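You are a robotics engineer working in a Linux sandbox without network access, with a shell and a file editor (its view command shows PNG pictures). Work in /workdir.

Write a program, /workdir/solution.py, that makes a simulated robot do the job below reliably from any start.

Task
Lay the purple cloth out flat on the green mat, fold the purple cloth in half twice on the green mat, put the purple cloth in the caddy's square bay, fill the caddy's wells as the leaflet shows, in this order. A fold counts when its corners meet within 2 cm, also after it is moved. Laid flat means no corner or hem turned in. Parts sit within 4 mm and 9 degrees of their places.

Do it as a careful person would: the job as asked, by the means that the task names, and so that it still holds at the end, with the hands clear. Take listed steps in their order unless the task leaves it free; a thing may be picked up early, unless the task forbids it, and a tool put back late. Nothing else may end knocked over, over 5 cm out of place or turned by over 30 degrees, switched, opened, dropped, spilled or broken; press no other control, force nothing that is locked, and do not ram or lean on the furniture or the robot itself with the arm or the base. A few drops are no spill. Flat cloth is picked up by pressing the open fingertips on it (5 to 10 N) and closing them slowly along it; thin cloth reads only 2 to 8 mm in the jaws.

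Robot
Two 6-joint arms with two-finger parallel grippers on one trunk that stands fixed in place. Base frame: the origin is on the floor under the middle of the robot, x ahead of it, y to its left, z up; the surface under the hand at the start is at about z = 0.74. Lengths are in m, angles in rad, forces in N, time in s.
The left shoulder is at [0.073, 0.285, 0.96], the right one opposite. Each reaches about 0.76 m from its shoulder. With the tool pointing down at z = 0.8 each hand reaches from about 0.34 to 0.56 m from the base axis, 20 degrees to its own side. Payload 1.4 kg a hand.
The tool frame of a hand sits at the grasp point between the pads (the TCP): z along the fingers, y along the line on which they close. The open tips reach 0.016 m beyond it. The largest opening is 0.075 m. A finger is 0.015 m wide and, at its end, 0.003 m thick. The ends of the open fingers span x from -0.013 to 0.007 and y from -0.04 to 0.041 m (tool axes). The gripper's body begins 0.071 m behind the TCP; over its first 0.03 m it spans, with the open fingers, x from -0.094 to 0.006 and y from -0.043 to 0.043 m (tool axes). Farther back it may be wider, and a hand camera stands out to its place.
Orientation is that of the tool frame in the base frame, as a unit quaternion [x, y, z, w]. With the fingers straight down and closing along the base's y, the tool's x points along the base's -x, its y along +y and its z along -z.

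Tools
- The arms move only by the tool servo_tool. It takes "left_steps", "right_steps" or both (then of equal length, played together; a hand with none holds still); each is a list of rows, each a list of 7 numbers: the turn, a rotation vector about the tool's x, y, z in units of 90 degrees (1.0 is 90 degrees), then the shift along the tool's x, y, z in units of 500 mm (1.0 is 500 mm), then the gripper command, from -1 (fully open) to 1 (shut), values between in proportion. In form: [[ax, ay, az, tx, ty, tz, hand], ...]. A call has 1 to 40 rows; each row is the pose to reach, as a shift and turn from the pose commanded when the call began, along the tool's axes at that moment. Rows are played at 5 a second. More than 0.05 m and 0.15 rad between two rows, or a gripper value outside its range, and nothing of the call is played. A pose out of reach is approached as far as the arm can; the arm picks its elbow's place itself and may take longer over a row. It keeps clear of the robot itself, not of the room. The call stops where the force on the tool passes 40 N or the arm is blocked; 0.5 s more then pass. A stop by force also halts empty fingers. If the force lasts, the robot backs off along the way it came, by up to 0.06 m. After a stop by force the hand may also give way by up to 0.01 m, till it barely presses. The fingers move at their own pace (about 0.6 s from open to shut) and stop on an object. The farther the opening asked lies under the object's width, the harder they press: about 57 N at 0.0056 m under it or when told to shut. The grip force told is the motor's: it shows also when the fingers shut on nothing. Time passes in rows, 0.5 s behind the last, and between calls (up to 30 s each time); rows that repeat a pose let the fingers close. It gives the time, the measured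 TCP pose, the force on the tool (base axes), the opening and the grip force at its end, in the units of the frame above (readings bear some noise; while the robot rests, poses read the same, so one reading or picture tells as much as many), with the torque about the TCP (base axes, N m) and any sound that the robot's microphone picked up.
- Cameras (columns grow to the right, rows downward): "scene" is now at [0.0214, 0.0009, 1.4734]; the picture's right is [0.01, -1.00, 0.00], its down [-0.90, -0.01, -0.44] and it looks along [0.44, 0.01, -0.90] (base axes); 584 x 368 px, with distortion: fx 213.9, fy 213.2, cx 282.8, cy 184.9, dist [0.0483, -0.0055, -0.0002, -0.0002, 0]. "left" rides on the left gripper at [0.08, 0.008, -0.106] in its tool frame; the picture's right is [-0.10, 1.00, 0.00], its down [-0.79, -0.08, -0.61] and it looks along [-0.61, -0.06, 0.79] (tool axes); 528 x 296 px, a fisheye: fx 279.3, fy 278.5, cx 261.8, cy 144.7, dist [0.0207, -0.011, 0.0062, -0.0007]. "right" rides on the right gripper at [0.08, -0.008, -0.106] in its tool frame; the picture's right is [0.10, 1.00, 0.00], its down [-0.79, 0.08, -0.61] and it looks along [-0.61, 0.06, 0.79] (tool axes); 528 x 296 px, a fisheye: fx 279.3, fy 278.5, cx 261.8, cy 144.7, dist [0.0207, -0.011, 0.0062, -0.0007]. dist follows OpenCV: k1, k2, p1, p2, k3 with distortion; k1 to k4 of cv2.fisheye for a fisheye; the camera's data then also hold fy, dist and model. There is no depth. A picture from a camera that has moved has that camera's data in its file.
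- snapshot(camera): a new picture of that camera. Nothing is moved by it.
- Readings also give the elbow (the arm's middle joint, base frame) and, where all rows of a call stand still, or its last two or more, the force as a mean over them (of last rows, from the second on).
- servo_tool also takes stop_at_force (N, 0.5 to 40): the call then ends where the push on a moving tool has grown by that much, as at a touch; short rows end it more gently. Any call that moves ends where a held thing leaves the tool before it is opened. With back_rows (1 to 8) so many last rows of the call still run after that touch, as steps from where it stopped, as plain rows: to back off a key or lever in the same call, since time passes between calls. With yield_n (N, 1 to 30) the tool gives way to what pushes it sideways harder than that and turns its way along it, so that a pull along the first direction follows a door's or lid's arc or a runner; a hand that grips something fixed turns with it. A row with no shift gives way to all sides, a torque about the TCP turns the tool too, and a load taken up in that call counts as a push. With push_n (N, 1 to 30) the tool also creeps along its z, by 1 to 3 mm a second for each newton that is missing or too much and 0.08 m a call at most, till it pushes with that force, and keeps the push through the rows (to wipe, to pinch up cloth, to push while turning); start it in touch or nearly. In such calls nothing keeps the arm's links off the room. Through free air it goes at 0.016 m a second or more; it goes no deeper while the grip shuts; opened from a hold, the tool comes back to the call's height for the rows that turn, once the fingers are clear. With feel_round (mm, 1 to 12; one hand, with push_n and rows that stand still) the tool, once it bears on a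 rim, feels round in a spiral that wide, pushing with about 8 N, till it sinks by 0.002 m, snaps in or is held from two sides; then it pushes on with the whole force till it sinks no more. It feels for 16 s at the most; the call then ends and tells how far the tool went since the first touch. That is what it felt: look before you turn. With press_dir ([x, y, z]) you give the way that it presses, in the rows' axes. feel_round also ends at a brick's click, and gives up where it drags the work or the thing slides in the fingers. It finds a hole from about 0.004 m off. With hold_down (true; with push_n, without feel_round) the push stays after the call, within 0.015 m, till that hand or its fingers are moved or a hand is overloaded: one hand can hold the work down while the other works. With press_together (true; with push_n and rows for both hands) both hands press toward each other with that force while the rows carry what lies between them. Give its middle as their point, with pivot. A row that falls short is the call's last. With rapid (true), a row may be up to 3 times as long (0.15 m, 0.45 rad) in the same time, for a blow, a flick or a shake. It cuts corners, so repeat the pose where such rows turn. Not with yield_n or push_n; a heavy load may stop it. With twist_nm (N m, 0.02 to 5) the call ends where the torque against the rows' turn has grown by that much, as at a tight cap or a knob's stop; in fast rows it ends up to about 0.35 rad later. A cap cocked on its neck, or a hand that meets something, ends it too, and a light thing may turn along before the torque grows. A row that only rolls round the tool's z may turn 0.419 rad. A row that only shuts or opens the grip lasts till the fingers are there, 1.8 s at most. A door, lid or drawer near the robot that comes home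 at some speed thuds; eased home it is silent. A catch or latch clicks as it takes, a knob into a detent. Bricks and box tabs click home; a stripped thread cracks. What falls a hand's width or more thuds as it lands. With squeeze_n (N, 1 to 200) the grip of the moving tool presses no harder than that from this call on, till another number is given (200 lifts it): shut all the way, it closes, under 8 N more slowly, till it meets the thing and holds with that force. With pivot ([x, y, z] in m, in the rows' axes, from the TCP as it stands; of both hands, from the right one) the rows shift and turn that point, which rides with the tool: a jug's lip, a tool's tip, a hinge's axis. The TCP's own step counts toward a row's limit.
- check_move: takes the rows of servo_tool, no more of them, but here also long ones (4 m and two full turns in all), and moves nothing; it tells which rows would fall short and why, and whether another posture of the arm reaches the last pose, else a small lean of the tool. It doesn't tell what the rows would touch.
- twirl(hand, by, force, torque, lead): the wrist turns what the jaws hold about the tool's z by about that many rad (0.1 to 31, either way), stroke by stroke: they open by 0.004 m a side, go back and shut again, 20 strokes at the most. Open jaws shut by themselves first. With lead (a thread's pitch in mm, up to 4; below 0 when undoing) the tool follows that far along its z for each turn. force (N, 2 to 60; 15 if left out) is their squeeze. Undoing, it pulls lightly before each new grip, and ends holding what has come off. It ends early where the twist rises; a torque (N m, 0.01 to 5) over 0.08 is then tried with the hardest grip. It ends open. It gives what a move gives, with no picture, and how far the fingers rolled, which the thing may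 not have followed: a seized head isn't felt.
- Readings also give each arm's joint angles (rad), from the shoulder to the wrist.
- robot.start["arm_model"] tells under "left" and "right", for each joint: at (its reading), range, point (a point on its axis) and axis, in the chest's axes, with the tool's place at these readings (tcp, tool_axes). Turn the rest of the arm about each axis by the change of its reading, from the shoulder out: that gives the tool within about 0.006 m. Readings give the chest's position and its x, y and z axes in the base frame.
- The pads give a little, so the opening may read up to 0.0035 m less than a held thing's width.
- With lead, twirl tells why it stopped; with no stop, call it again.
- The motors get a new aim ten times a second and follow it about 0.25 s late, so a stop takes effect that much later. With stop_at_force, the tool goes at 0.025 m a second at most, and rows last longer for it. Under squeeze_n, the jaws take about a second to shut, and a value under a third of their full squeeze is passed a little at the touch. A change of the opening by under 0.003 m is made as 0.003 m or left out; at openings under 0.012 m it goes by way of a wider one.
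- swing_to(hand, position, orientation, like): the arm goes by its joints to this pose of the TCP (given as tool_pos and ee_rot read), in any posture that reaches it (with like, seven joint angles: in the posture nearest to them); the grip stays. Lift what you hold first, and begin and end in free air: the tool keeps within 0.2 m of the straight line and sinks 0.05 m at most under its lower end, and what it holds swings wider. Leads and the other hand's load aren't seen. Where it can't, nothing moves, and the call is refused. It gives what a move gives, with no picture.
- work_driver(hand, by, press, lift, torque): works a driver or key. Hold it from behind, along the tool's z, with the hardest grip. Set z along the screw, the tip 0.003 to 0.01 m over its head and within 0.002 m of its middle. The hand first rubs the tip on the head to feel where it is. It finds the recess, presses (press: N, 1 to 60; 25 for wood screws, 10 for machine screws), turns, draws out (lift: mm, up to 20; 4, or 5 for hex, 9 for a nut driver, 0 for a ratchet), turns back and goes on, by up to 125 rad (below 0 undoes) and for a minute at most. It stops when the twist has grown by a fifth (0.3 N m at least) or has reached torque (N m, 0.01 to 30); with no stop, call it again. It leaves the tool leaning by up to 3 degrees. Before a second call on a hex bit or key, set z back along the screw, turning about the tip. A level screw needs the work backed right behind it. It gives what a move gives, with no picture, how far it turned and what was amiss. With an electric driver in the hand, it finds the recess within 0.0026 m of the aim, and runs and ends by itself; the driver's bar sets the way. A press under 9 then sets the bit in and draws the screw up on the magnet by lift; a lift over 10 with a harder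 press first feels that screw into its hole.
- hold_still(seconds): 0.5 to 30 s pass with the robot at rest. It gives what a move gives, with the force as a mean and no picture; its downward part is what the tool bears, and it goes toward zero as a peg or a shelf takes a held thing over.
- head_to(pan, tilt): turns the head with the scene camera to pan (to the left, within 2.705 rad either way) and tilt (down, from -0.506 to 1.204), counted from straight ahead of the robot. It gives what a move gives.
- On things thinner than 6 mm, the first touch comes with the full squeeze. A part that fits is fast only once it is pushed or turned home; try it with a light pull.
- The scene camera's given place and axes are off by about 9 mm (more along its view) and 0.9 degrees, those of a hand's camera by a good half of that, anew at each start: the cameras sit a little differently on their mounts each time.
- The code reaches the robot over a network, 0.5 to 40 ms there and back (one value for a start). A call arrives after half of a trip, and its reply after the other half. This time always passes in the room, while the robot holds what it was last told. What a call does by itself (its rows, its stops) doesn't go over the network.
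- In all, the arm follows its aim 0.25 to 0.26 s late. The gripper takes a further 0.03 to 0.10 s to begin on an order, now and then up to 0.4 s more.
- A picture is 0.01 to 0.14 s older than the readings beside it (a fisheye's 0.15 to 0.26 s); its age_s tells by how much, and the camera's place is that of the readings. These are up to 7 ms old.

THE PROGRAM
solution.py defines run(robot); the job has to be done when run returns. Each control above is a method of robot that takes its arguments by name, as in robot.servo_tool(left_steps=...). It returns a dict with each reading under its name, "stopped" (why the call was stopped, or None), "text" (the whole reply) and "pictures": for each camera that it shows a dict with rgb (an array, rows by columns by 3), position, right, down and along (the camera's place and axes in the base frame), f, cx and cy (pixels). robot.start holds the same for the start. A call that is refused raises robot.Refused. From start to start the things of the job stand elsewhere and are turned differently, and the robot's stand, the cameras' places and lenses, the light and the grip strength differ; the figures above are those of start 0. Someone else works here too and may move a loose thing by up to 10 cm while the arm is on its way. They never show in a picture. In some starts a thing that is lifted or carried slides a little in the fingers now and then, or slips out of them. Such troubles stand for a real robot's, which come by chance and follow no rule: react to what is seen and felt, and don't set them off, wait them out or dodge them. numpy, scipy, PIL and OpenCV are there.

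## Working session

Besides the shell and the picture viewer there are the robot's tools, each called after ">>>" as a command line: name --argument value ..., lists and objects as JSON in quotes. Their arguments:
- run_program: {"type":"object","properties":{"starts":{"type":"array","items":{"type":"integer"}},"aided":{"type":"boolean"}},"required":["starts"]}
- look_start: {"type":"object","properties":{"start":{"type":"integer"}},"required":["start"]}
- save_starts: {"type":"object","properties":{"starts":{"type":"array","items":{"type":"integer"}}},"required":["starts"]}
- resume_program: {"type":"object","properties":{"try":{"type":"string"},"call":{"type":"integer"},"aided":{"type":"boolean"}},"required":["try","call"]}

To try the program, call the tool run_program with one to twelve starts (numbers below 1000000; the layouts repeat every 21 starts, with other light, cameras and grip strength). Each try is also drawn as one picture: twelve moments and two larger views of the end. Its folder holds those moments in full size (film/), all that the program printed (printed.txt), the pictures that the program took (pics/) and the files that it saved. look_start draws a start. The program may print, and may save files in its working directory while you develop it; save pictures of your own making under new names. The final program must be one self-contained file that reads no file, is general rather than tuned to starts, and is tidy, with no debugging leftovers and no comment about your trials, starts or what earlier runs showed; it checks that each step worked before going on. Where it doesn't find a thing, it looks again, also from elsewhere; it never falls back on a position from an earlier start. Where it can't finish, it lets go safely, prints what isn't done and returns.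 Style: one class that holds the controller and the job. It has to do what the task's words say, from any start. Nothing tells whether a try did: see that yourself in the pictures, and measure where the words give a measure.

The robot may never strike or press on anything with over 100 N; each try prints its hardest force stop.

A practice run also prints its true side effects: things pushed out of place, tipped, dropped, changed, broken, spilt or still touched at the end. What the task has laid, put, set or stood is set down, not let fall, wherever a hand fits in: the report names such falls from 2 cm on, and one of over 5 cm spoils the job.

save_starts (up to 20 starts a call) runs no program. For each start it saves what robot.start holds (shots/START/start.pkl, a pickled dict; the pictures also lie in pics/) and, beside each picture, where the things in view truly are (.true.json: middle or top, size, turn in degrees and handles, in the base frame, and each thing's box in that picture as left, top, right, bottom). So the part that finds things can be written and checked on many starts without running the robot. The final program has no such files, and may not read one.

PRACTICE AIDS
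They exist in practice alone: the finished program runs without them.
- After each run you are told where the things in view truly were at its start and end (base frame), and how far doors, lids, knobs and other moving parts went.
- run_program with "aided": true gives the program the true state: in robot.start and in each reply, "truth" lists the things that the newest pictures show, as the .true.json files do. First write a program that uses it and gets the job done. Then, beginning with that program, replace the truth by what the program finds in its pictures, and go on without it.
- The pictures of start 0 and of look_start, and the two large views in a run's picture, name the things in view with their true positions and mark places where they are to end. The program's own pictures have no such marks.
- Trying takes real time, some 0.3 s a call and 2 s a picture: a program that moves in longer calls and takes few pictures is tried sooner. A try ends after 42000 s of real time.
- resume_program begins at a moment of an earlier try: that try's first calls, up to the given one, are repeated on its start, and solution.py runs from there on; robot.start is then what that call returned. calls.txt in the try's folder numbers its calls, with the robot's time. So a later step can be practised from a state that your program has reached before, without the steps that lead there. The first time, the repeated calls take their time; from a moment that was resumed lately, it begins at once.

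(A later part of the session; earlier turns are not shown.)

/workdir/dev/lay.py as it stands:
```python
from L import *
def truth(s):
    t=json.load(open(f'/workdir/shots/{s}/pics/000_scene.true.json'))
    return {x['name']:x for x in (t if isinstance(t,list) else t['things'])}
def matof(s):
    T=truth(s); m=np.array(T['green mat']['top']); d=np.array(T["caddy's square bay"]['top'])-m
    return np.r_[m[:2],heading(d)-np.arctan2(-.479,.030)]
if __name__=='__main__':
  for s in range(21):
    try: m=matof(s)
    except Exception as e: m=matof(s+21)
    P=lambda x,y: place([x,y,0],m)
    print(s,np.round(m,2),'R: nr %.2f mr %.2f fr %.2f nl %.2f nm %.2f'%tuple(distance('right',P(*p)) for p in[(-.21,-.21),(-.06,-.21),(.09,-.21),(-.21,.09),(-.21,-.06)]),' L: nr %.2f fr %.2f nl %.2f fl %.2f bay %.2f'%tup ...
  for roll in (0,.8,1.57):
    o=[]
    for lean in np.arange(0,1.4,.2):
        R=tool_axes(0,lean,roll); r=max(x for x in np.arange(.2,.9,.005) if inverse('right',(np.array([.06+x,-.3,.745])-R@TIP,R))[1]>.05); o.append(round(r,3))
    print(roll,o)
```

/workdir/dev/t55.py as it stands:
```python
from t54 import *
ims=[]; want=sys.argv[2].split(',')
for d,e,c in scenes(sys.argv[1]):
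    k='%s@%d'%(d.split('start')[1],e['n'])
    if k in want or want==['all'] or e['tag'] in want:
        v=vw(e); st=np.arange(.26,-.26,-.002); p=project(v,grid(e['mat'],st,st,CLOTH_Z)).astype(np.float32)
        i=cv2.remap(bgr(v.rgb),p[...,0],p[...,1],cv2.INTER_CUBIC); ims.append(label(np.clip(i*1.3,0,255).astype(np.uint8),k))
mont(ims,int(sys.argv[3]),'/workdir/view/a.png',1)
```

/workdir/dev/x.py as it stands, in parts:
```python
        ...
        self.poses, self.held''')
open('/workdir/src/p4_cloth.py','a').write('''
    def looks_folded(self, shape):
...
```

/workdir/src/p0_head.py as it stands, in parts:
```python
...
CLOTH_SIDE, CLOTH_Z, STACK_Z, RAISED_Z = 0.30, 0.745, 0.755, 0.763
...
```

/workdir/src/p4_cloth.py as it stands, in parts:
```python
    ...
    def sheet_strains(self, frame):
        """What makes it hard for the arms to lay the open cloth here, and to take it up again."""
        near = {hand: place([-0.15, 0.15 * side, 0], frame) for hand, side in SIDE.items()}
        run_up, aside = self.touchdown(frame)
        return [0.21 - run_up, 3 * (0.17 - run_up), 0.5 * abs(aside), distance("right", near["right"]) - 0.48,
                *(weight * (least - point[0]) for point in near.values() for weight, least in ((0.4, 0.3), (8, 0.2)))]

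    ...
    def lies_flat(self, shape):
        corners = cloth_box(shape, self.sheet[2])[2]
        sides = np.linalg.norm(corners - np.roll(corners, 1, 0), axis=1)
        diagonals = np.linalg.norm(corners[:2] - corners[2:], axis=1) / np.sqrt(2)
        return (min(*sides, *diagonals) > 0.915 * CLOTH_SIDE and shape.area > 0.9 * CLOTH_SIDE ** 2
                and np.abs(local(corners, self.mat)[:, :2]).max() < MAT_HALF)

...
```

```bash
cd /workdir && cat dev/e46.py dev/cl.py dev/ca.py dd.sh; cat dev/e52.py
```

```text
def _pb(j,r,h,e,c,d,t,f,on=(),**k):
    if on: D(h[0]+'%.1f'%r[0][1][2,0])
hook('plan_bite',after=_pb)
def experiment(j):
    if j.reply['t']>1:
        V=nextv(); back(j,*V['at']); j.folds=V.get('folds',j.folds); lf=j.lay_flat; j.lay_flat=lambda: (setattr(j,'lay_flat',lf),j.survey_cloth())[1]
    else: begin(j)
    j.pack_cloth(); bayshot(j)
import glob
def M(j,x,y,z=.742): return place([x,y,z],j.mat)
def mm(j,P): return np.round(local(P,j.mat)*1e3).astype(int).tolist()
def rep(j,h,tag=''):
    R=j.pose(h)[1]
    D(tag,h,'tip',mm(j,j.pose(h)[0]),'w %.1f'%(1e3*j.width(h)),'F',j.reply[h+'_force'],'y_z %.2f x_z %.2f'%(R[2,1],R[2,0]),'n',j.robot.n)
def variant(): return eval(open('/workdir/dev/variant.txt').read())
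def back(j,run,tag):
    restore(j,f'/workdir/runs/{run}/state_{tag}.pkl')
    for e in pickle.load(open(f'/workdir/runs/{run}/log.pkl','rb')): j.robot.truth.update({t['name']:t for t in e['truth'] or [] if 'cloth' not in t['name'] and t['name'] not in j.robot.truth})
def tc(j,tag):
    c=j.robot.truth['purple cloth']; P=np.round(local(c['own_corners'],true_mat(j))*1e3).astype(int)
    D(tag,P.tolist(),'open',c['lies_open'],'top',c['top_z']); return P
def hook(name,before=None,after=None):
    f=getattr(Packer,name)
    def g(j,*a,**k):
        if before: before(j,*a,**k)
        r=f(j,*a,**k)
        if after: after(j,r,*a,**k)
        return r
    setattr(Packer,name,g)
def who(): return [f.name for f in traceback.extract_stack() if f.name not in('g','<lambda>','who','look','scene','<dictcomp>','<listcomp>')][-1]
hook('look',after=lambda j,v,h,*a,**k: keep(j,v,who()+' '+h[0]+str(j.robot.n)))
hook('scene',after=lambda j,v,*a,**k: keep(j,v,'scene'+str(j.robot.n)))
def nextv():
    V=variant(); n=int(open('/workdir/dev/count.txt').read()); open('/workdir/dev/count.txt','w').write(str(n+1)); D(V[n%len(V)].get('n',n)); return V[n%len(V)]
def gaps(j,tag):
    c=j.robot.truth['purple cloth']; P=np.round(local(c['own_corners'],true_mat(j))*1e3).astype(int)[:,:2]
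    if tag=='f1': D(tag,'A-D',*(P[0]-P[3]),'B-C',*(P[1]-P[2]),'top',c['top_z'])
    else: D(tag,'C',*P[2],'A',*(P[0]-P[2]),'B',*(P[1]-P[2]),'D',*(P[3]-P[2]),'MAX',round(cdist(P,P).max()),'top',c['top_z'])
def TT(j): return mine(j,j.robot.truth['purple cloth']['own_corners'])
def gaps(j,tag=''):
    P=np.round(local(TT(j),j.mat)*1e3).astype(int)[:,:2]; f=lambda v:'%d/%d'%tuple(v)
    D(tag+('A%s B%s'%(f(P[0]-P[3]),f(P[1]-P[2])) if j.folds==1 else 'A%s B%s D%s M%d'%(f(P[0]-P[2]),f(P[1]-P[2]),f(P[3]-P[2]),round(cdist(P,P).max()))))
def _sc(j,s):
    keep(j,s.view,'Xc%d'%j.folds); n=j.robot.n; pickle.dump(state(j),open(f'state_{n}.pkl','wb')); z=cloth_box(s,j.mat[2])[1]; c=j.robot.truth['purple cloth']; T=TT(j)
    if c['lies_open']>.6: D('@%d'%n,'open',c['lies_open'],'s%.0f'%(1e3*np.linalg.norm(T-np.roll(T,1,0),axis=1).min())+('' if j.lies_flat(s) else ' NOTFLAT'))
    elif j.folds: gaps(j,'@%d '%n+('' if j.looks_folded(s) else 'ODD%s%.2f '%(ii(z),s.area/z.prod())))
hook('survey_cloth',after=_sc)

def begin(j):
    j.park(); j.find_mat(); true_mat(j); TC(j)
    for h in SIDE: j.calibrate(h); j.park(h)
    j.survey_table(); j.sheet=j.best_place([.15,.15],j.sheet_strains)
def bayshot(j):
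    h='right'; j.rise(h); j.swing({h:j.viewpoint(h,place([.02,.061,.76],j.caddy),.3)},{h:FULL_OPENING}); keep(j,j.look(h),'XBay')
    D('C'+ii(local(TT(j)[2],j.caddy)[:2]-BAY_MIDDLE),'top',j.robot.truth['purple cloth']['top_z'])
#!/bin/bash
cd /workdir; for d in $(ls -dt runs/*_start* | head -$1 | tac); do echo -n "${d:5:3}s${d#*start} "; grep -v "MARK\|^cad" $d/dbg.txt | tr '\n' ';' | cut -c1-${2:-300}; done; date +%T
def rel(j,tag,h='left'):
    v=j.snapshot(h); v.hidden=np.zeros(1); keep(j,v,'XB'+tag); P=local(np.r_[TT(j),[j.pose(h)[0]]],j.mat); d=P-P[2]
    return ' '.join(n+('%.0f/%.0f/%.0f'%tuple(1e3*x) if n!='B' else '%.0f/%.0f'%tuple(1e3*x[:2])) for n,x in zip('ABCDT',d) if n in ('ABD' if tag=='e2' else 'ADT')).replace('-0','0')
P0=((0.08,0.065,0.1),(0.31,0.118,-0.05),(0.55,0.134,-0.4),(0.8,0.1,-0.85),(0.97,0.052,-1.1),(1.04,0.018,-1.1))
def fold2(j,V):
    h='left'; j.snapshot('scene'); T=TT(j); ends=[at_height(T[[1,2]].mean(0),.747),at_height(T[3],.747)]
    way=unit(ends[0]-ends[1]); closing=heading(way); far=np.cross(way,UP); edge=ends[1]+V.get('lat',.058)*far
    flipped=better_flipped(h,(edge,closing),(edge+.3*way,closing)); dep=V.get('dep',.034)
    g={h:j.plan_bite(h,edge,closing,dep,V.get('t0',.1),flipped)[0]}; j.hover(g,dep+OUTSIDE,rise=.08); j.look(h)
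    start=j.bite(g,closing)[h]; span=ends[0]-ends[1]-2*((start-edge)@way)*way+V.get('more',0)*way; r=rel(j,'b'); D('w%.1f'%(1e3*j.width(h)),r*V.get('v',0))
    route=[]
    for s,z,t,*r in V.get('path',P0):
        yaw,lean,x=(r+[0,0,0])[:3]; route.append((start+s*span+z*UP+x*far,jaw_axes(closing+yaw,t,lean,flipped)))
    if V.get('v'):
        j.carry({h:route[:3]}); D(rel(j,'m'))
        for p in route[3:-1]: j.carry({h:[p]}); D(rel(j,'m'))
        j.carry({h:route[-1:]})
    else: j.carry({h:route})
    j.settle({h:route[-1][0]},.002,2); w=j.width(h); a=rel(j,'e1'); j.slip_out(h)
    j.rise(h,z=.85); j.swing({h:j.viewpoint(h,ends[0]-.07*way+.07*far,.27)},{h:FULL_OPENING},rest=2)
    D('w%.1f'%(1e3*w),a*V.get('v',0),'=>',rel(j,'e2'),'M%.0f'%(1e3*cdist(TT(j)[:,:2],TT(j)[:,:2]).max()),j.robot.truth['purple cloth']['top_z'])
def experiment(j):
    V=nextv(); back(j,*V['at']); fold2(j,V)
```

```bash
cd /workdir && cat dev/t54.py dev/t51.py; ls -d runs/118*; grep -n "def cloth_box" -A16 src/p2_vis.py; grep -n "def cloth_shape" -A36 src/p2_vis.py
```

```text
from lay import *
def scenes(pat):
  for d in sorted(glob.glob('/workdir/runs/'+pat)):
    for e in load(d):
        if e['cam']=='scene' and e.get('tag','').startswith('Xc'):
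            c=[t for t in e['truth'] or [] if t['name']=='purple cloth']
            if c: yield d.split('/')[-1],e,c[0]
if __name__=='__main__':
  for d,e,c in scenes(sys.argv[1]):
    if c['lies_open']<.85: continue
    v=vw(e); s=cloth_shape(v,e['mat'],np.arange(-0.36,0.36,0.002),np.arange(-0.72,0.4,0.002),CLOTH_Z)
    k=cloth_box(s,e['mat'][2])[2]; T=np.array(c['own_corners']); sd=lambda k:np.linalg.norm(k-np.roll(k,1,0),axis=1).min(); dg=lambda k:np.linalg.norm(k[:2]-k[2:],axis=1).min()/2**.5
    print(d[-2:],e['n'],c['lies_open'],int(1e3*c['top_z']),'T%.0f/%.0f S%.0f/%.0f a%.2f m%.0f'%(1e3*sd(T),1e3*dg(T),1e3*sd(k),1e3*dg(k),s.area/.09,1e3*np.abs(local(k,e['mat'])[:,:2]).max()),end=' | ')
from lay import *
j=Packer.__new__(Packer)
for s in range(21):
    try: j.mat=matof(s)
    except Exception: j.mat=matof(s+21)
    sh=j.best_place([.15,.15],j.sheet_strains); st=j.best_place([.085,.15],j.strip_strains)
    f=lambda q:'%3.0f %3.0f %.1f'%(*(1e3*local(at_height(q,0),j.mat)[:2]),q[2]-j.mat[2])
    print(s,'%.2f %.2f %.2f'%tuple(j.mat),'| sheet',f(sh),'td',j.touchdown(sh),'nearx %.2f %.2f'%tuple(place([[-.15,-.15,0],[-.15,.15,0]],sh)[:,0]),'| strip',f(st))
runs/118_start54
runs/118_start55
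runs/118_start56
runs/118_start57
runs/118_start59
runs/118_start61
runs/118_start62
runs/118_start63
runs/118_start66
runs/118_start68
runs/118_start70
runs/118_start72
279:def cloth_box(shape, yaw):
280-    """The smallest box round the cloth: its frame, its sides, and the cloth's own corners in it.
281-
282-    The corners come in the order near right, near left, far left, far right.
283-    """
284-    turned = np.radians(cv2.minAreaRect(shape.edge[:, :2].astype(np.float32))[2])
285-    yaw += wrap(turned - yaw, np.pi / 2)
286-    edge = local(shape.edge, (0, 0, yaw))
287-    frame = np.r_[place((edge.min(0) + edge.max(0)) / 2, (0, 0, yaw))[:2], yaw]
288-    corners = shape.edge[(edge[:, :2] @ [[-1, -1, 1, 1], [-1, 1, 1, -1]]).argmax(0)]
289-    return frame, np.ptp(edge[:, :2], axis=0), corners
290-
291-
292-def caddy_guess(view, mat):
293-    """The frame at which a slate-blue patch of the caddy's size stands out best from the table."""
294-    step, best = 0.004, (0.45, None)
295-    slate = ((view.value < 0.6) & (view.blue - view.red > 0.04) & (view.blue < 0.3) & (view.red > -0.25)).astype(np.float32)
207:def cloth_shape(view, frame, xs, ys, z):
208-    """The cloth's outline, area and corners within a patch of the table, or None."""
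209-    points, step = grid(frame, xs, ys, z), xs[1] - xs[0]
210-    pixels = project(view, points)
211-    hidden = sample(view.hidden, pixels, 1) > 0
212-    hidden[[0, -1]] = hidden[:, [0, -1]] = True
213-    mask = ((sample(view.purple, pixels) > 0.5) & ~hidden).astype(np.uint8)
214-    contours = cv2.findContours(mask, cv2.RETR_EXTERNAL, cv2.CHAIN_APPROX_NONE)[0]
215-    contour = max(contours, key=cv2.contourArea, default=None)
216-    if contour is None or cv2.contourArea(contour) * step ** 2 < 0.0004:
217-        return None
218-    mask = cv2.drawContours(np.zeros(mask.shape, np.float32), [contour], -1, 1, -1)
219-    columns, rows = contour[:, 0].T
220-    disc = cv2.getStructuringElement(cv2.MORPH_ELLIPSE, (2 * round(0.016 / step) + 1,) * 2).astype(np.float32)
221-    share = cv2.filter2D(mask, -1, disc / disc.sum())[rows, columns]
222-    inside = cv2.filter2D(mask[..., None] * points, -1, disc / disc.sum())[rows, columns] / share[:, None]
223-    free = cv2.distanceTransform((~hidden).astype(np.uint8), cv2.DIST_L2, 3)[rows, columns] * step > 0.008
224-    edge, corners = points[rows, columns], []
225-    for i in np.argsort(share):
226-        near = np.linalg.norm(edge - edge[i], axis=1) < 0.022
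227-        if share[i] > 0.49:
228-            break
229-        if free[i] and share[i] <= share[near].min():
230-            corners.append(Corner(edge[i], unit(at_height(edge[i] - inside[i], 0)), share[i], view.pose[0]))
231-        free &= ~near
232-    return SimpleNamespace(edge=edge, corners=corners, area=mask.sum() * step ** 2,
233-                           middle=points[mask > 0].mean(0), view=view)
234-
235-
236-def hem_shadow(view, a, b):
237-    """How clearly a step in brightness, as at a hem that lies on top, runs over the cloth from a to b."""
238-    share, across = np.linspace(0.1, 0.9, 30)[:, None], unit(np.cross(UP, b - a))
239-    offsets = np.arange(-0.012, 0.013, 0.004)
240-    lines = np.array([a + share * (b - a) + (first + share * (last - first) + 4 * bow * share * (1 - share)) * across
241-                      for first in offsets for last in offsets for bow in offsets])
242-    pixels = [project(view, lines + offset * across) for offset in (-0.009, -0.003, 0.003, 0.009)]
243-    steps = np.diff([np.log(sample(view.value, spot) + 0.02) for spot in pixels], axis=0)
```

```bash
cd /workdir/dev && python3 t54.py '118_start72' ; echo; python3 t54.py '119_start*'; echo; python3 t51.py | sed -n '1p;8p;10p;20p'; python3 t55.py '118_start72' all 4
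```

```text
72 79 0.99 758 T285/283 S270/273 a0.95 m188 | 72 92 0.89 770 T248/267 S247/264 a0.85 m246 | 
54 78 0.99 751 T284/295 S285/292 a0.95 m176 | 55 75 1.0 749 T296/297 S291/294 a0.98 m168 | 56 76 0.98 759 T277/284 S284/293 a0.96 m208 | 57 77 0.99 748 T289/291 S286/286 a0.96 m200 | 59 77 0.98 754 T288/286 S279/281 a0.94 m198 | 61 76 0.99 749 T292/293 S275/283 a0.95 m180 | 61 92 0.95 756 T272/276 S264/271 a0.92 m252 | 62 76 1.0 748 T295/295 S286/292 a0.97 m168 | 66 77 1.0 752 T293/291 S286/285 a0.95 m204 | 68 81 0.99 750 T292/295 S286/290 a0.95 m202 | 68 90 0.99 750 T292/295 S288/290 a0.95 m202 | 70 78 1.0 747 T294/297 S289/292 a0.97 m202 | 70 96 0.99 758 T284/286 S278/279 a0.95 m198 | 72 82 0.95 772 T227/272 S241/272 a0.91 m186 | 72 95 0.95 757 T284/277 S279/273 a0.92 m216 | 72 108 0.93 757 T272/269 S262/265 a0.89 m258 | 72 138 0.9 769 T251/272 S265/275 a0.86 m210 | 72 151 0.91 768 T271/273 S261/270 a0.87 m238 | 72 168 0.89 766 T266/266 S262/263 a0.85 m256 | 
0 0.38 0.19 0.24 | sheet  33 -44 0.0 td [0.2 0. ] nearx 0.31 0.24 | strip  11  11 0.0
7 0.44 0.38 0.23 | sheet -44 -55 0.0 td [ 0.185 -0.02 ] nearx 0.30 0.23 | strip -77 -55 0.0
9 0.34 0.35 0.55 | sheet  33 -33 -0.1 td [ 0.135 -0.02 ] nearx 0.31 0.18 | strip  33 -33 -0.3
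19 0.35 0.33 0.61 | sheet  22 -22 -0.2 td [ 0.16 -0.02] nearx 0.30 0.19 | strip  22 -33 -0.3
```

View /workdir/view/a.png

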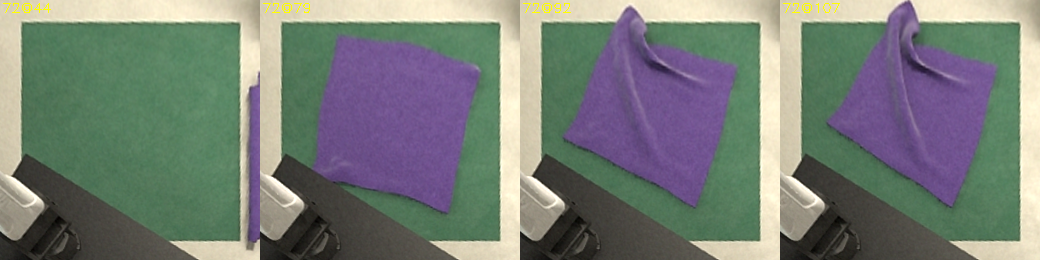

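```bash
cd /workdir && cat dev/ed.py && python3 - <<'E'
import re
p='src/p4_cloth.py'; s=open(p).read()
s=s.replace("return [0.21 - run_up, 3 * (0.17 - run_up),","return [0.21 - run_up, 8 * (0.17 - run_up),")
s=s.replace("""        return (min(*sides, *diagonals) > 0.915 * CLOTH_SIDE and shape.area""","""        # A corner under the robot's shoulder plate is seen cut off.
        least = 0.915 if corners[:, 0].min() > 0.195 else 0.88
        return (min(*sides, *diagonals) > least * CLOTH_SIDE and shape.area""")
open(p,'w').write(s)
E
./mk.sh dev/cl.py dev/pa.py dev/ca.py dev/e46.py; cd dev; python3 t51.py
```

```text
import glob
def sub(*pairs):
    for a,b in zip(pairs[::2],pairs[1::2]):
        hit=[f for f in glob.glob('/workdir/src/*.py') if a in open(f).read()]
        if not hit: print('MISSING:',a[:70])
        for f in hit: s=open(f).read(); open(f,'w').write(s.replace(a,b))
def cut(a,z,b):
    hit=[f for f in glob.glob('/workdir/src/*.py') if a in open(f).read()]
    assert len(hit)==1,(a,hit); s=open(hit[0]).read(); i=s.index(a); k=s.index(z,i+1) if z else len(s)
    open(hit[0],'w').write(s[:i]+b+s[k:])
import re
def swap(name,new):
    for p in glob.glob('/workdir/src/*.py'):
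        s=open(p).read(); m=re.search(r'^    def %s\(.*?(?=\n    def |\n    @|\n    # ----|\Z)'%name,s,re.S|re.M)
        if m: open(p,'w').write(s[:m.start()]+new+s[m.end()+(0 if new else 1):]); return
    print('MISSING',name)
0 0.38 0.19 0.24 | sheet  33 -44 0.0 td [0.2 0. ] nearx 0.31 0.24 | strip  11  11 0.0
1 0.44 0.09 0.11 | sheet  22  -0 0.0 td [0.21 0.  ] nearx 0.33 0.30 | strip -66  55 0.0
2 0.55 0.30 0.01 | sheet -55 -55 0.0 td [0.2 0. ] nearx 0.35 0.34 | strip -88 -44 0.0
3 0.63 0.31 -0.12 | sheet -55 -55 0.0 td [ 0.175 -0.04 ] nearx 0.40 0.44 | strip -99 -55 0.0
4 0.60 0.34 -0.24 | sheet -55 -55 0.0 td [0.2 0. ] nearx 0.36 0.43 | strip -88 -55 0.0
5 0.48 0.32 0.22 | sheet -55 -55 0.0 td [0.19 0.  ] nearx 0.33 0.26 | strip -77 -55 0.0
6 0.47 0.08 -0.04 | sheet   0   0 0.0 td [0.22 0.  ] nearx 0.31 0.32 | strip -88  55 0.0
7 0.44 0.38 0.23 | sheet -44 -55 0.0 td [ 0.185 -0.02 ] nearx 0.30 0.23 | strip -77 -55 0.0
8 0.49 0.39 -0.05 | sheet -55 -55 0.0 td [0.21 0.  ] nearx 0.28 0.30 | strip -88 -55 0.0
9 0.34 0.35 0.55 | sheet  22 -22 -0.2 td [ 0.175 -0.04 ] nearx 0.28 0.17 | strip  33 -33 -0.3
10 0.55 0.36 -0.05 | sheet -55 -55 0.0 td [ 0.2  -0.02] nearx 0.33 0.35 | strip -88 -55 0.0
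11 0.55 0.09 0.11 | sheet -11  -0 0.0 td [0.215 0.   ] nearx 0.41 0.37 | strip -99  55 0.0
12 0.48 0.07 -0.02 | sheet   0   0 0.0 td [0.22 0.  ] nearx 0.33 0.33 | strip -88  55 0.0
13 0.50 0.06 0.13 | sheet  -0  -0 0.0 td [0.22 0.  ] nearx 0.37 0.33 | strip -88  55 0.0
14 0.56 0.34 0.02 | sheet -55 -55 0.0 td [ 0.19 -0.04] nearx 0.36 0.35 | strip -88 -55 0.0
15 0.61 0.34 -0.12 | sheet -55 -55 0.0 td [ 0.19 -0.04] nearx 0.38 0.41 | strip -88 -55 0.0
16 0.51 0.11 0.12 | sheet  -0  -0 0.0 td [0.22 0.  ] nearx 0.38 0.34 | strip -88  55 0.0
17 0.57 0.38 -0.12 | sheet -55 -55 0.0 td [ 0.195 -0.04 ] nearx 0.35 0.38 | strip -88 -55 0.0
18 0.44 0.12 0.08 | sheet  22  -0 0.0 td [0.21 0.  ] nearx 0.32 0.30 | strip -55  55 0.0
19 0.35 0.33 0.61 | sheet  22 -22 -0.2 td [ 0.16 -0.02] nearx 0.30 0.19 | strip  22 -33 -0.3
20 0.51 0.10 0.19 | sheet  -0  -0 0.0 td [0.215 0.   ] nearx 0.39 0.34 | strip -88  55 0.0
```

```bash
cd /workdir && cat src/p5_parts.py
```

```text
    # ---- Filling the wells -------------------------------------------------------------
    def plan_hold(self, part, foot, height, lean, play, dips=(0,)):
        """The roomiest pose in which the right hand holds a part that stands at `foot`, and tilts it by one of `dips`."""
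        opening, facing, options = 2 * (part.radius + play), bearing("right", foot), []
        moved = {part: (foot, np.eye(3))}
        for swivel, dip in product(np.arange(-1.8, 1.81, 0.15), dips):
            tip, axes = holding_pose(foot, height, facing + swivel, lean)
            q, margin = self.solve("right", (tip, axes))
            if margin > 0.1:
                tilt = turn(dip * np.cross(UP, axes[:, 1]))
                poses = [(tip, axes)] + [(foot + tilt @ (tip - foot) + lift, tilt @ axes)
                                         for lift in (0.012 * UP, 0.035 * UP + 0.008 * towards(facing))]
                fingers, body = np.min([self.clearance(pose, opening, moved) for pose in poses[:2]], 0)
                lacks = np.maximum([abs(swivel), 0.008 - fingers, 0.02 - body, 0.03 - gap_to_robot(poses[0]), 1.0 - q[2]], 0)
                cost = lacks @ [0.15, 60, 30, 30, 2]
                options.append((cost, poses, cost, dip))
        poses, cost, dip = self.choose("right", options, opening, moved, (0.002, 0.004))
        return SimpleNamespace(cost=cost, pose=poses[0], axes=poses[0][1], side=np.sign(dip) * poses[0][1][:, 1])

    def plan_move(self, part):
        """How the right hand takes a loose part, and how it sets it into its well."""
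        heights = [(0, 0.034), (0.2, 0.6 * part.height), (0.6, part.height - 0.005)][:1 if part.profile is TIN else 3]
        grips = sorted((extra + abs(lean - 0.2), height, lean) for extra, height in heights for lean in np.arange(0, 1.01, 0.1))
        least, best = np.inf, None
        for cost, height, lean in grips:
            if cost < least:
                with suppress(Trouble):
                    seating = self.plan_hold(part, self.well(part) + 0.003 * UP, height, lean, 0.004, (DIP, -DIP))
                    taking = self.plan_hold(part, self.poses[part][0], height, lean, 0.01)
                    if cost + taking.cost + seating.cost < least:
                        least, best = cost + taking.cost + seating.cost, (taking, seating)
        if best is None:
            raise Trouble(f"the hand has no way to move the {part.name}")
        return best

    def spot_part(self, part, views, within, headings, limit):
        """Looks for a loose part round its last place, and refines its pose. Tells whether it was found."""
        pose = self.poses[part]
        for half, step in ((within, 0.004), (0.004, 0.001)):
            spot, steps = spot_under(part, pose), np.arange(-half, half + step / 2, step)
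            spots = self.resting(part, grid((*spot[:2], 0), steps, steps, 0).reshape(-1, 3))
            misfits, feet, postures = part_guesses(views, part, spots, headings)
            posture, best = np.unravel_index(misfits.argmin(), misfits.shape)
            pose = feet[posture][best], postures[posture]
            headings = heading(pose[1][:, 2]) + np.arange(-0.2, 0.21, 0.05) if posture else ()
        D("\n#" + part.name[:5], "q%.0f" % (100 * misfits.min()) + "L" * bool(posture))
        found = misfits.min() < limit - 0.06 * bool(posture)
        if found:
            self.poses[part] = pose
            if np.linalg.norm(pose[0] - self.well(part)) < 0.004:
                self.seated.append(part)
            elif not posture:
                self.poses[part] = fit_part(views[-1], part, pose, [0.002] * 2 + [1e-4] * 4, 0.003)
        return found

    def inspect_part(self, part):
        """Looks at a loose part as the hand will come to it and, unless it plainly stands there, from above."""
        hand, (eye, lens), spot, views = "right", self.mount["right"], spot_under(part, self.poses[part]), []
        self.rise(hand, z=0.875)
        if self.stands(part):
            with suppress(Trouble):
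                axes = self.plan_move(part)[0].axes
                ray, offset = axes @ lens @ [0, -0.4, 1], axes @ (eye - TIP)
                tip = spot + ray * (0.865 + offset[2] - spot[2]) / ray[2] - offset
                tip[0] += max(SHOULDER_PLATE[1][0] + 0.02 - tip[0] - offset[0], 0) * (tip[1] + offset[1] > SHOULDER_PLATE[0][1])
                self.swing({hand: self.reach(hand, tip, axes)}, {hand: FULL_OPENING})
                views.append(self.look(hand))
                if self.spot_part(part, views, 0.016, (), 0.4):
                    return
        self.swing({hand: self.viewpoint(hand, spot, 0.27, 0.8 * np.sign(self.mat[2] - bearing(hand, spot)), 0.875, 0.25)},
                   {hand: FULL_OPENING})
        if not self.spot_part(part, views + [self.look(hand)], 0.056, np.arange(0, 6.2, 0.3), 0.56):
            self.ruled_out.append((part, spot))
            raise Trouble(f"the {part.name} is not where it was seen")

    def stands(self, part):
        return self.poses[part][1][2, 2] > 0.5

    def grasp_part(self, part, tip, axes, play=0.01):
        """Comes down round a part and shuts the fingers, which draws it to their middle."""
        hand, (foot, posture), opening = "right", self.poses[part], 2 * (part.radius + play)
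        self.follow({hand: [(at_height(tip, foot[2] + 0.115), axes)]}, openings={hand: opening}, adapt=True)
        self.touch_down({hand: (tip, axes)}, 0, foot[2] + max(part.height * posture[2, 2], part.radius) + 0.012 - tip[2])
        self.settle({hand: tip}, 0.0015, 2)
        self.grip({hand: 0.0}, squeeze_n=200)
        if not part.radius < self.width(hand) + 0.004 < 2 * part.radius + 0.01:
            self.grip({hand: opening})
            self.ruled_out.append((part, spot_under(part, self.poses[part])))
            raise Trouble(f"the fingers missed the {part.name}")
        tip, axes = self.pose(hand)
        axis = unit(posture[:, 2] @ axes * [1, 0, 1])
        self.held = {part: ((foot - tip) @ axes * [1, 0, 1], about_y(np.arctan2(axis[0], axis[2])))}

    def free_spots(self, part):
        """The spots on the table that leave most room round a part and are handy for the right arm."""
        spots = self.table_spots(0.025)
        gaps = [gap_to_part(spots, other, pose) for other, pose in self.poses.items() if other is not part]
        gaps += [gap_to_box(local(spots, self.caddy)[:, :2], -CADDY_HALF - [0.1, 0], CADDY_HALF),
                 *(local(spots, self.mat)[:, :2] + [0.26, 0.72]).T]
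        strain = np.abs(np.linalg.norm((spots - arm_base("right"))[:, :2], axis=1) - 0.38)
        return spots[np.argsort(strain - 4 * np.minimum(np.min(gaps, 0), 0.09))[:12]]

    def plan_aside(self, part):
        """The poses in which the hand takes a part and stands it on a free spot, or at least lays it there more handily."""
        (foot, posture), spots = self.poses[part], self.free_spots(part)
        slants = (0.2, 0.4, 0.6, 0.8) if self.stands(part) else (0.95, 1.05, 0.85, 1.15, 1.57, 1.35, 1.8, 2.0, 2.2)
        for play, share, slant, side in product((0.01, 0.004), (0.58, 0.85, 0.3), slants, (1, -1)):
            options, lean, opening, height = [], side * slant, 2 * (part.radius + play), max(share * part.height, 0.026)
            sideways = holding_pose(np.zeros(3), height, np.pi * (lean < 0), lean)
            with suppress(Trouble):
                first = (self.plan_hold(part, foot, height, lean, play).pose if self.stands(part) else
                         compose((foot + 0.002 * UP, lying_axes(heading(posture[:, 2]))), sideways))
                self.choose("right", [(0, [first, (first[0] + 0.06 * UP, first[1])])], opening, {part: (foot, posture)}, (0, 0.004))
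                for (cost, spot), swivel in product(enumerate(spots), np.arange(-3, 3.1, 0.3)):
                    angle = bearing("right", spot) + swivel
                    bed = spot + part.radius * UP + part.height / 2 * towards(angle), lying_axes(angle + np.pi)
                    pose = holding_pose(spot, height, angle, lean) if slant < 1.2 else compose(bed, sideways)
                    options.append((0.1 * cost + abs(swivel), [pose, (pose[0] + 0.08 * UP, pose[1])]))
                return first, self.choose("right", options, opening, {part: (foot - UP, posture)}, (0.01, 0.008))[0][0], play
        raise Trouble(f"the hand has no way to set the {part.name} aside")

    def set_aside(self, part):
        """Stands a part that has fallen over, or is in the way, on a free spot of the table."""
        first, last, play = self.plan_aside(part)
        self.swing({"right": self.reach("right", at_height(first[0], 0.88), first[1])})
        self.grasp_part(part, *first, play)
        self.carry_part(part, [(at_height(first[0], 0.87), first[1])])
        self.swing({"right": self.reach("right", at_height(last[0], 0.9), last[1])})
        self.carry_part(part, [(last[0] + 0.025 * UP, last[1])])
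        self.follow({"right": [(last[0] - 0.002 * UP, last[1])]}, 0.005)
        self.release_part(part)

    def held_foot(self, part):
        return compose(self.pose("right"), self.held[part])[0]

    def carrying_pose(self, part, foot, axes, tilt=np.zeros(3)):
        """The pose, with about these axes, that has the held part's foot at `foot` and its top tilted as given."""
        held = self.held[part]
        axes = turn(np.cross(axes @ held[1][:, 2], unit(UP + tilt))) @ axes
        return foot - axes @ held[0], axes

    def carrying_height(self, part, axes):
        """How high the held part's foot has to be for it and the hand to pass over all that is on the way to its well."""
        start, end = self.pose("right"), self.carrying_pose(part, at_height(self.well(part), self.held_foot(part)[2]), axes)
        for lift in np.arange(0.045, 0.12, 0.01):
            gaps = []
            for share in np.linspace(0, 1, 20):
                pose = nudged(between(start, end, share), np.r_[lift * UP, 0, 0, 0])
                foot, posture = compose(pose, self.held[part])
                gaps += self.clearance(pose, self.width("right"), {part: (foot - UP, posture)})
                gaps += [gap_to_part(foot + part.radius * np.array([towards(angle) for angle in range(19)]), other, there).min()
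                         for other, there in self.poses.items() if other is not part]
            if min(gaps) > 0.014:
                break
        return self.held_foot(part)[2] + lift

    def carry_part(self, part, route):
        done = self.follow({"right": route}, 0.015, adapt=True)
        if not done:
            self.reply = self.robot.hold_still(seconds=1.0)
        if self.width("right") < 0.008:
            self.poses[part] = self.resting(part, self.held_foot(part)[None])[0], np.eye(3)
            self.held = {}
            self.ruled_out.append((part, self.pose("right")[0] + UP))
            raise Trouble(f"the {part.name} slipped out of the fingers")
        return done

    def release_part(self, part):
        tip, axes = self.pose("right")
        self.poses[part] = compose((tip, axes), self.held.pop(part))
        self.grip({"right": self.width("right") + 0.01})
        self.follow({"right": [(at_height(tip, self.poses[part][0][2] + part.height + 0.025), axes)]}, 0.015, adapt=True)

    def line_up(self, part, grasp):
        """Looks at the held part and its well together. Gives the well's place as the arm reckons it."""
        view = self.look("right", ("caddy",))
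        tool = view.tool[0] + view.tool[1] @ TIP, view.tool[1]
        for other in self.seated:
            if np.linalg.norm(self.well(other) - view.pose[0]) < np.linalg.norm(self.well(part) - view.pose[0]):
                view.hidden = np.maximum(view.hidden, part_mask(view, other, self.poses[other]))
        foot, axes = fit_part(view, part, compose(tool, grasp), [0.002, 0.001, 0.0004, 0.005, 0.005, 1e-4], 0.003)
        view.part = foot, axes
        self.last_view = view
        self.held[part] = tool[1].T @ (foot - tool[0]), tool[1].T @ axes
        return self.held_foot(part) + self.well(part) - foot

    def dip_part(self, part, well, seating):
        """Dips the tilted part's low edge into the well, which centres it, and rights it on the way down."""
        def pose(offset, height, tilt, across=0.0):
            foot = well + offset * seating.side + across * np.cross(seating.side, UP) + height * UP
            return self.carrying_pose(part, foot, seating.axes, tilt * seating.side)

        start = pose(-0.0015, 0.024 + DIP * part.radius, DIP)
        self.follow({"right": [start]}, 0.004)
        self.settle({"right": start[0]}, 0.001)
        spirals = [[(radius * np.sin(angle) * 0.7, radius * np.cos(angle)) for angle in np.arange(0, 7, 1.05)] + [(0, 0)]
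                   for radius in (0.005, 0.009)]
        for stage, enough in (([(-0.0015, 0.018, DIP), (0.0015, 0.014, DIP), (0.001, 0.009, DIP)], 0.0125),
                              ([(0, 0.005, 0), (0, -0.001, 0)], 0.007)):
            for stations in [stage] + [[(offset, *stage[-1][1:], across) for offset, across in spiral] for spiral in spirals]:
                self.follow({"right": [pose(*station) for station in stations]}, 0.003 if stations is stage else 0.005)
                self.note(part, well)
                if self.held_foot(part)[2] - well[2] < enough:
                    break
            else:
                return False
        return True

    def seat_part(self, part):
        """Sets a standing part into its well, or back where it stood if it will not go in."""
        taking, seating = self.plan_move(part)
        self.grasp_part(part, *taking.pose)
        (tip, axes), well, grasp, high = self.pose("right"), self.well(part), self.held[part], self.carrying_height(part, seating.axes)
        lifted = tip + (high - self.held_foot(part)[2]) * UP, axes
        route = [lifted, self.carrying_pose(part, at_height(well, high), seating.axes)]
        for across in (0, 0.004, -0.004, 0):
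            if not self.carry_part(part, route + [self.carrying_pose(part, well + 0.037 * UP, seating.axes, DIP * seating.side)]):
                break
            route, well = [], self.line_up(part, grasp)
            if self.dip_part(part, well + across * np.cross(seating.side, UP), seating):
                self.release_part(part)
                return
        self.rise("right", z=lifted[0][2])
        self.carry_part(part, [lifted, (tip + 0.03 * UP, axes)])
        self.follow({"right": [(tip, axes)]}, 0.005)
        self.release_part(part)
        self.measure_caddy()
        raise Trouble(f"the {part.name} did not go into its well")

    def check_well(self, part):
        """Makes sure that the part that was just let go stands on the floor of its well."""
        self.poses[part] = self.well(part), np.eye(3)
        self.spot_part(part, [self.look("right", ("caddy",))], 0.012, (), 0.56)
        if part not in self.seated:
            self.ruled_out.append((part, self.well(part) + UP))
            raise Trouble(f"the {part.name} does not stand in its well")

    def slide_caddy(self, shift):
        """Slides the caddy by the tin in its nearest well."""
        hand, tin, holds = "right", next(part for part in PARTS if part.well == 0), []
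        self.measure_caddy()
        for lean in np.arange(0, 1.01, 0.1):
            with suppress(Trouble):
                hold = self.plan_hold(tin, self.well(tin), 0.0375, lean, 0.006)
                holds.append((hold.cost + lean, [hold.pose, (hold.pose[0] + shift + 0.03 * unit(shift), hold.axes)]))
        tip, axes = self.choose(hand, holds, FULL_OPENING, room=(-1, -1))[0][0]
        self.hover({hand: (tip, axes)}, FULL_OPENING, rise=0.09)
        self.look(hand, ("caddy",))
        self.grasp_part(tin, tip, axes, 0.006)
        self.seated.remove(tin)
        for _ in range(18):
            left = (tip + shift - self.pose(hand)[0]) @ unit(shift)
            if left < 0.004 or np.linalg.norm(self.reply[hand + "_force"]) > 28 or self.width(hand) < tin.radius:
                break
            goal = tip + shift - max(left - 0.015, 0) * unit(shift) + 0.003 * UP
            self.play({hand: self.command[hand] + np.outer([0.3, 0.6, 0.9], self.solve(hand, (goal, axes))[0] - self.joints(hand))})
        self.play({hand: np.linspace(self.command[hand], self.joints(hand), 4)[1:]})
        self.caddy[:2] += (self.held_foot(tin) - self.well(tin))[:2]
        self.release_part(tin)
        self.measure_caddy()
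        self.hover({hand: (tip + shift, self.reach(hand, tip + shift, tool_axes(bearing(hand, tip), 0.2))[1])}, FULL_OPENING, rise=0.1)
        self.check_well(tin)

    def room_before_caddy(self):
        """How far the caddy can be drawn towards the robot, and the loose part that stops it."""
        front = outline(np.c_[CADDY_HALF * [[-1, -1.1], [-1, 1.1]], [0.75, 0.75]], 0.004, closed=False)[0]
        for room, part in product(np.arange(0, 0.12, 0.002), self.loose()):
            if gap_to_part(place(front - [room, 0, 0], self.caddy), part, self.poses[part]).min() < 0.01 + 0.15 * room:
                break
        return room, part

    def advance(self, part):
        """Takes the next step towards seating a part; a well at the arm's limit is first drawn nearer."""
        excess = distance("right", self.well(part)) - (0.62 if part.profile is TIN else 0.65)
        room, nearest = self.room_before_caddy()
        far = excess > 0.025 and any(other.well == 0 for other in self.seated)
        if far and room > excess - 0.015:
            self.slide_caddy(-min(room, excess) * towards(self.caddy[2]))
            return
        part = nearest if far else part
        self.inspect_part(part)
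        if part in self.seated:
            return
        if far or not self.stands(part):
            self.set_aside(part)
        else:
            self.seat_part(part)
            self.check_well(part)

    def fill_wells(self):
        """Seats the parts step by step as the leaflet shows; within a step, the one with the nearer well first."""
        tries, home = [], at_height(self.caddy, 0)
        while self.loose():
            self.survey_table()
            part = min(self.loose(), key=lambda part: (part.step, tries.count(part) // 3, distance("right", self.well(part))))
            if tries.count(part) > 11:
                raise Trouble(f"the {part.name} could not be put into its well")
            tries.append(part)
            try:
                self.advance(part)
            except Trouble as trouble:
                D(trouble)
        for _ in range(3):
            shift = home - at_height(self.caddy, 0)
            if np.linalg.norm(shift) > 0.035:
                self.slide_caddy(shift - 0.02 * unit(shift))
```

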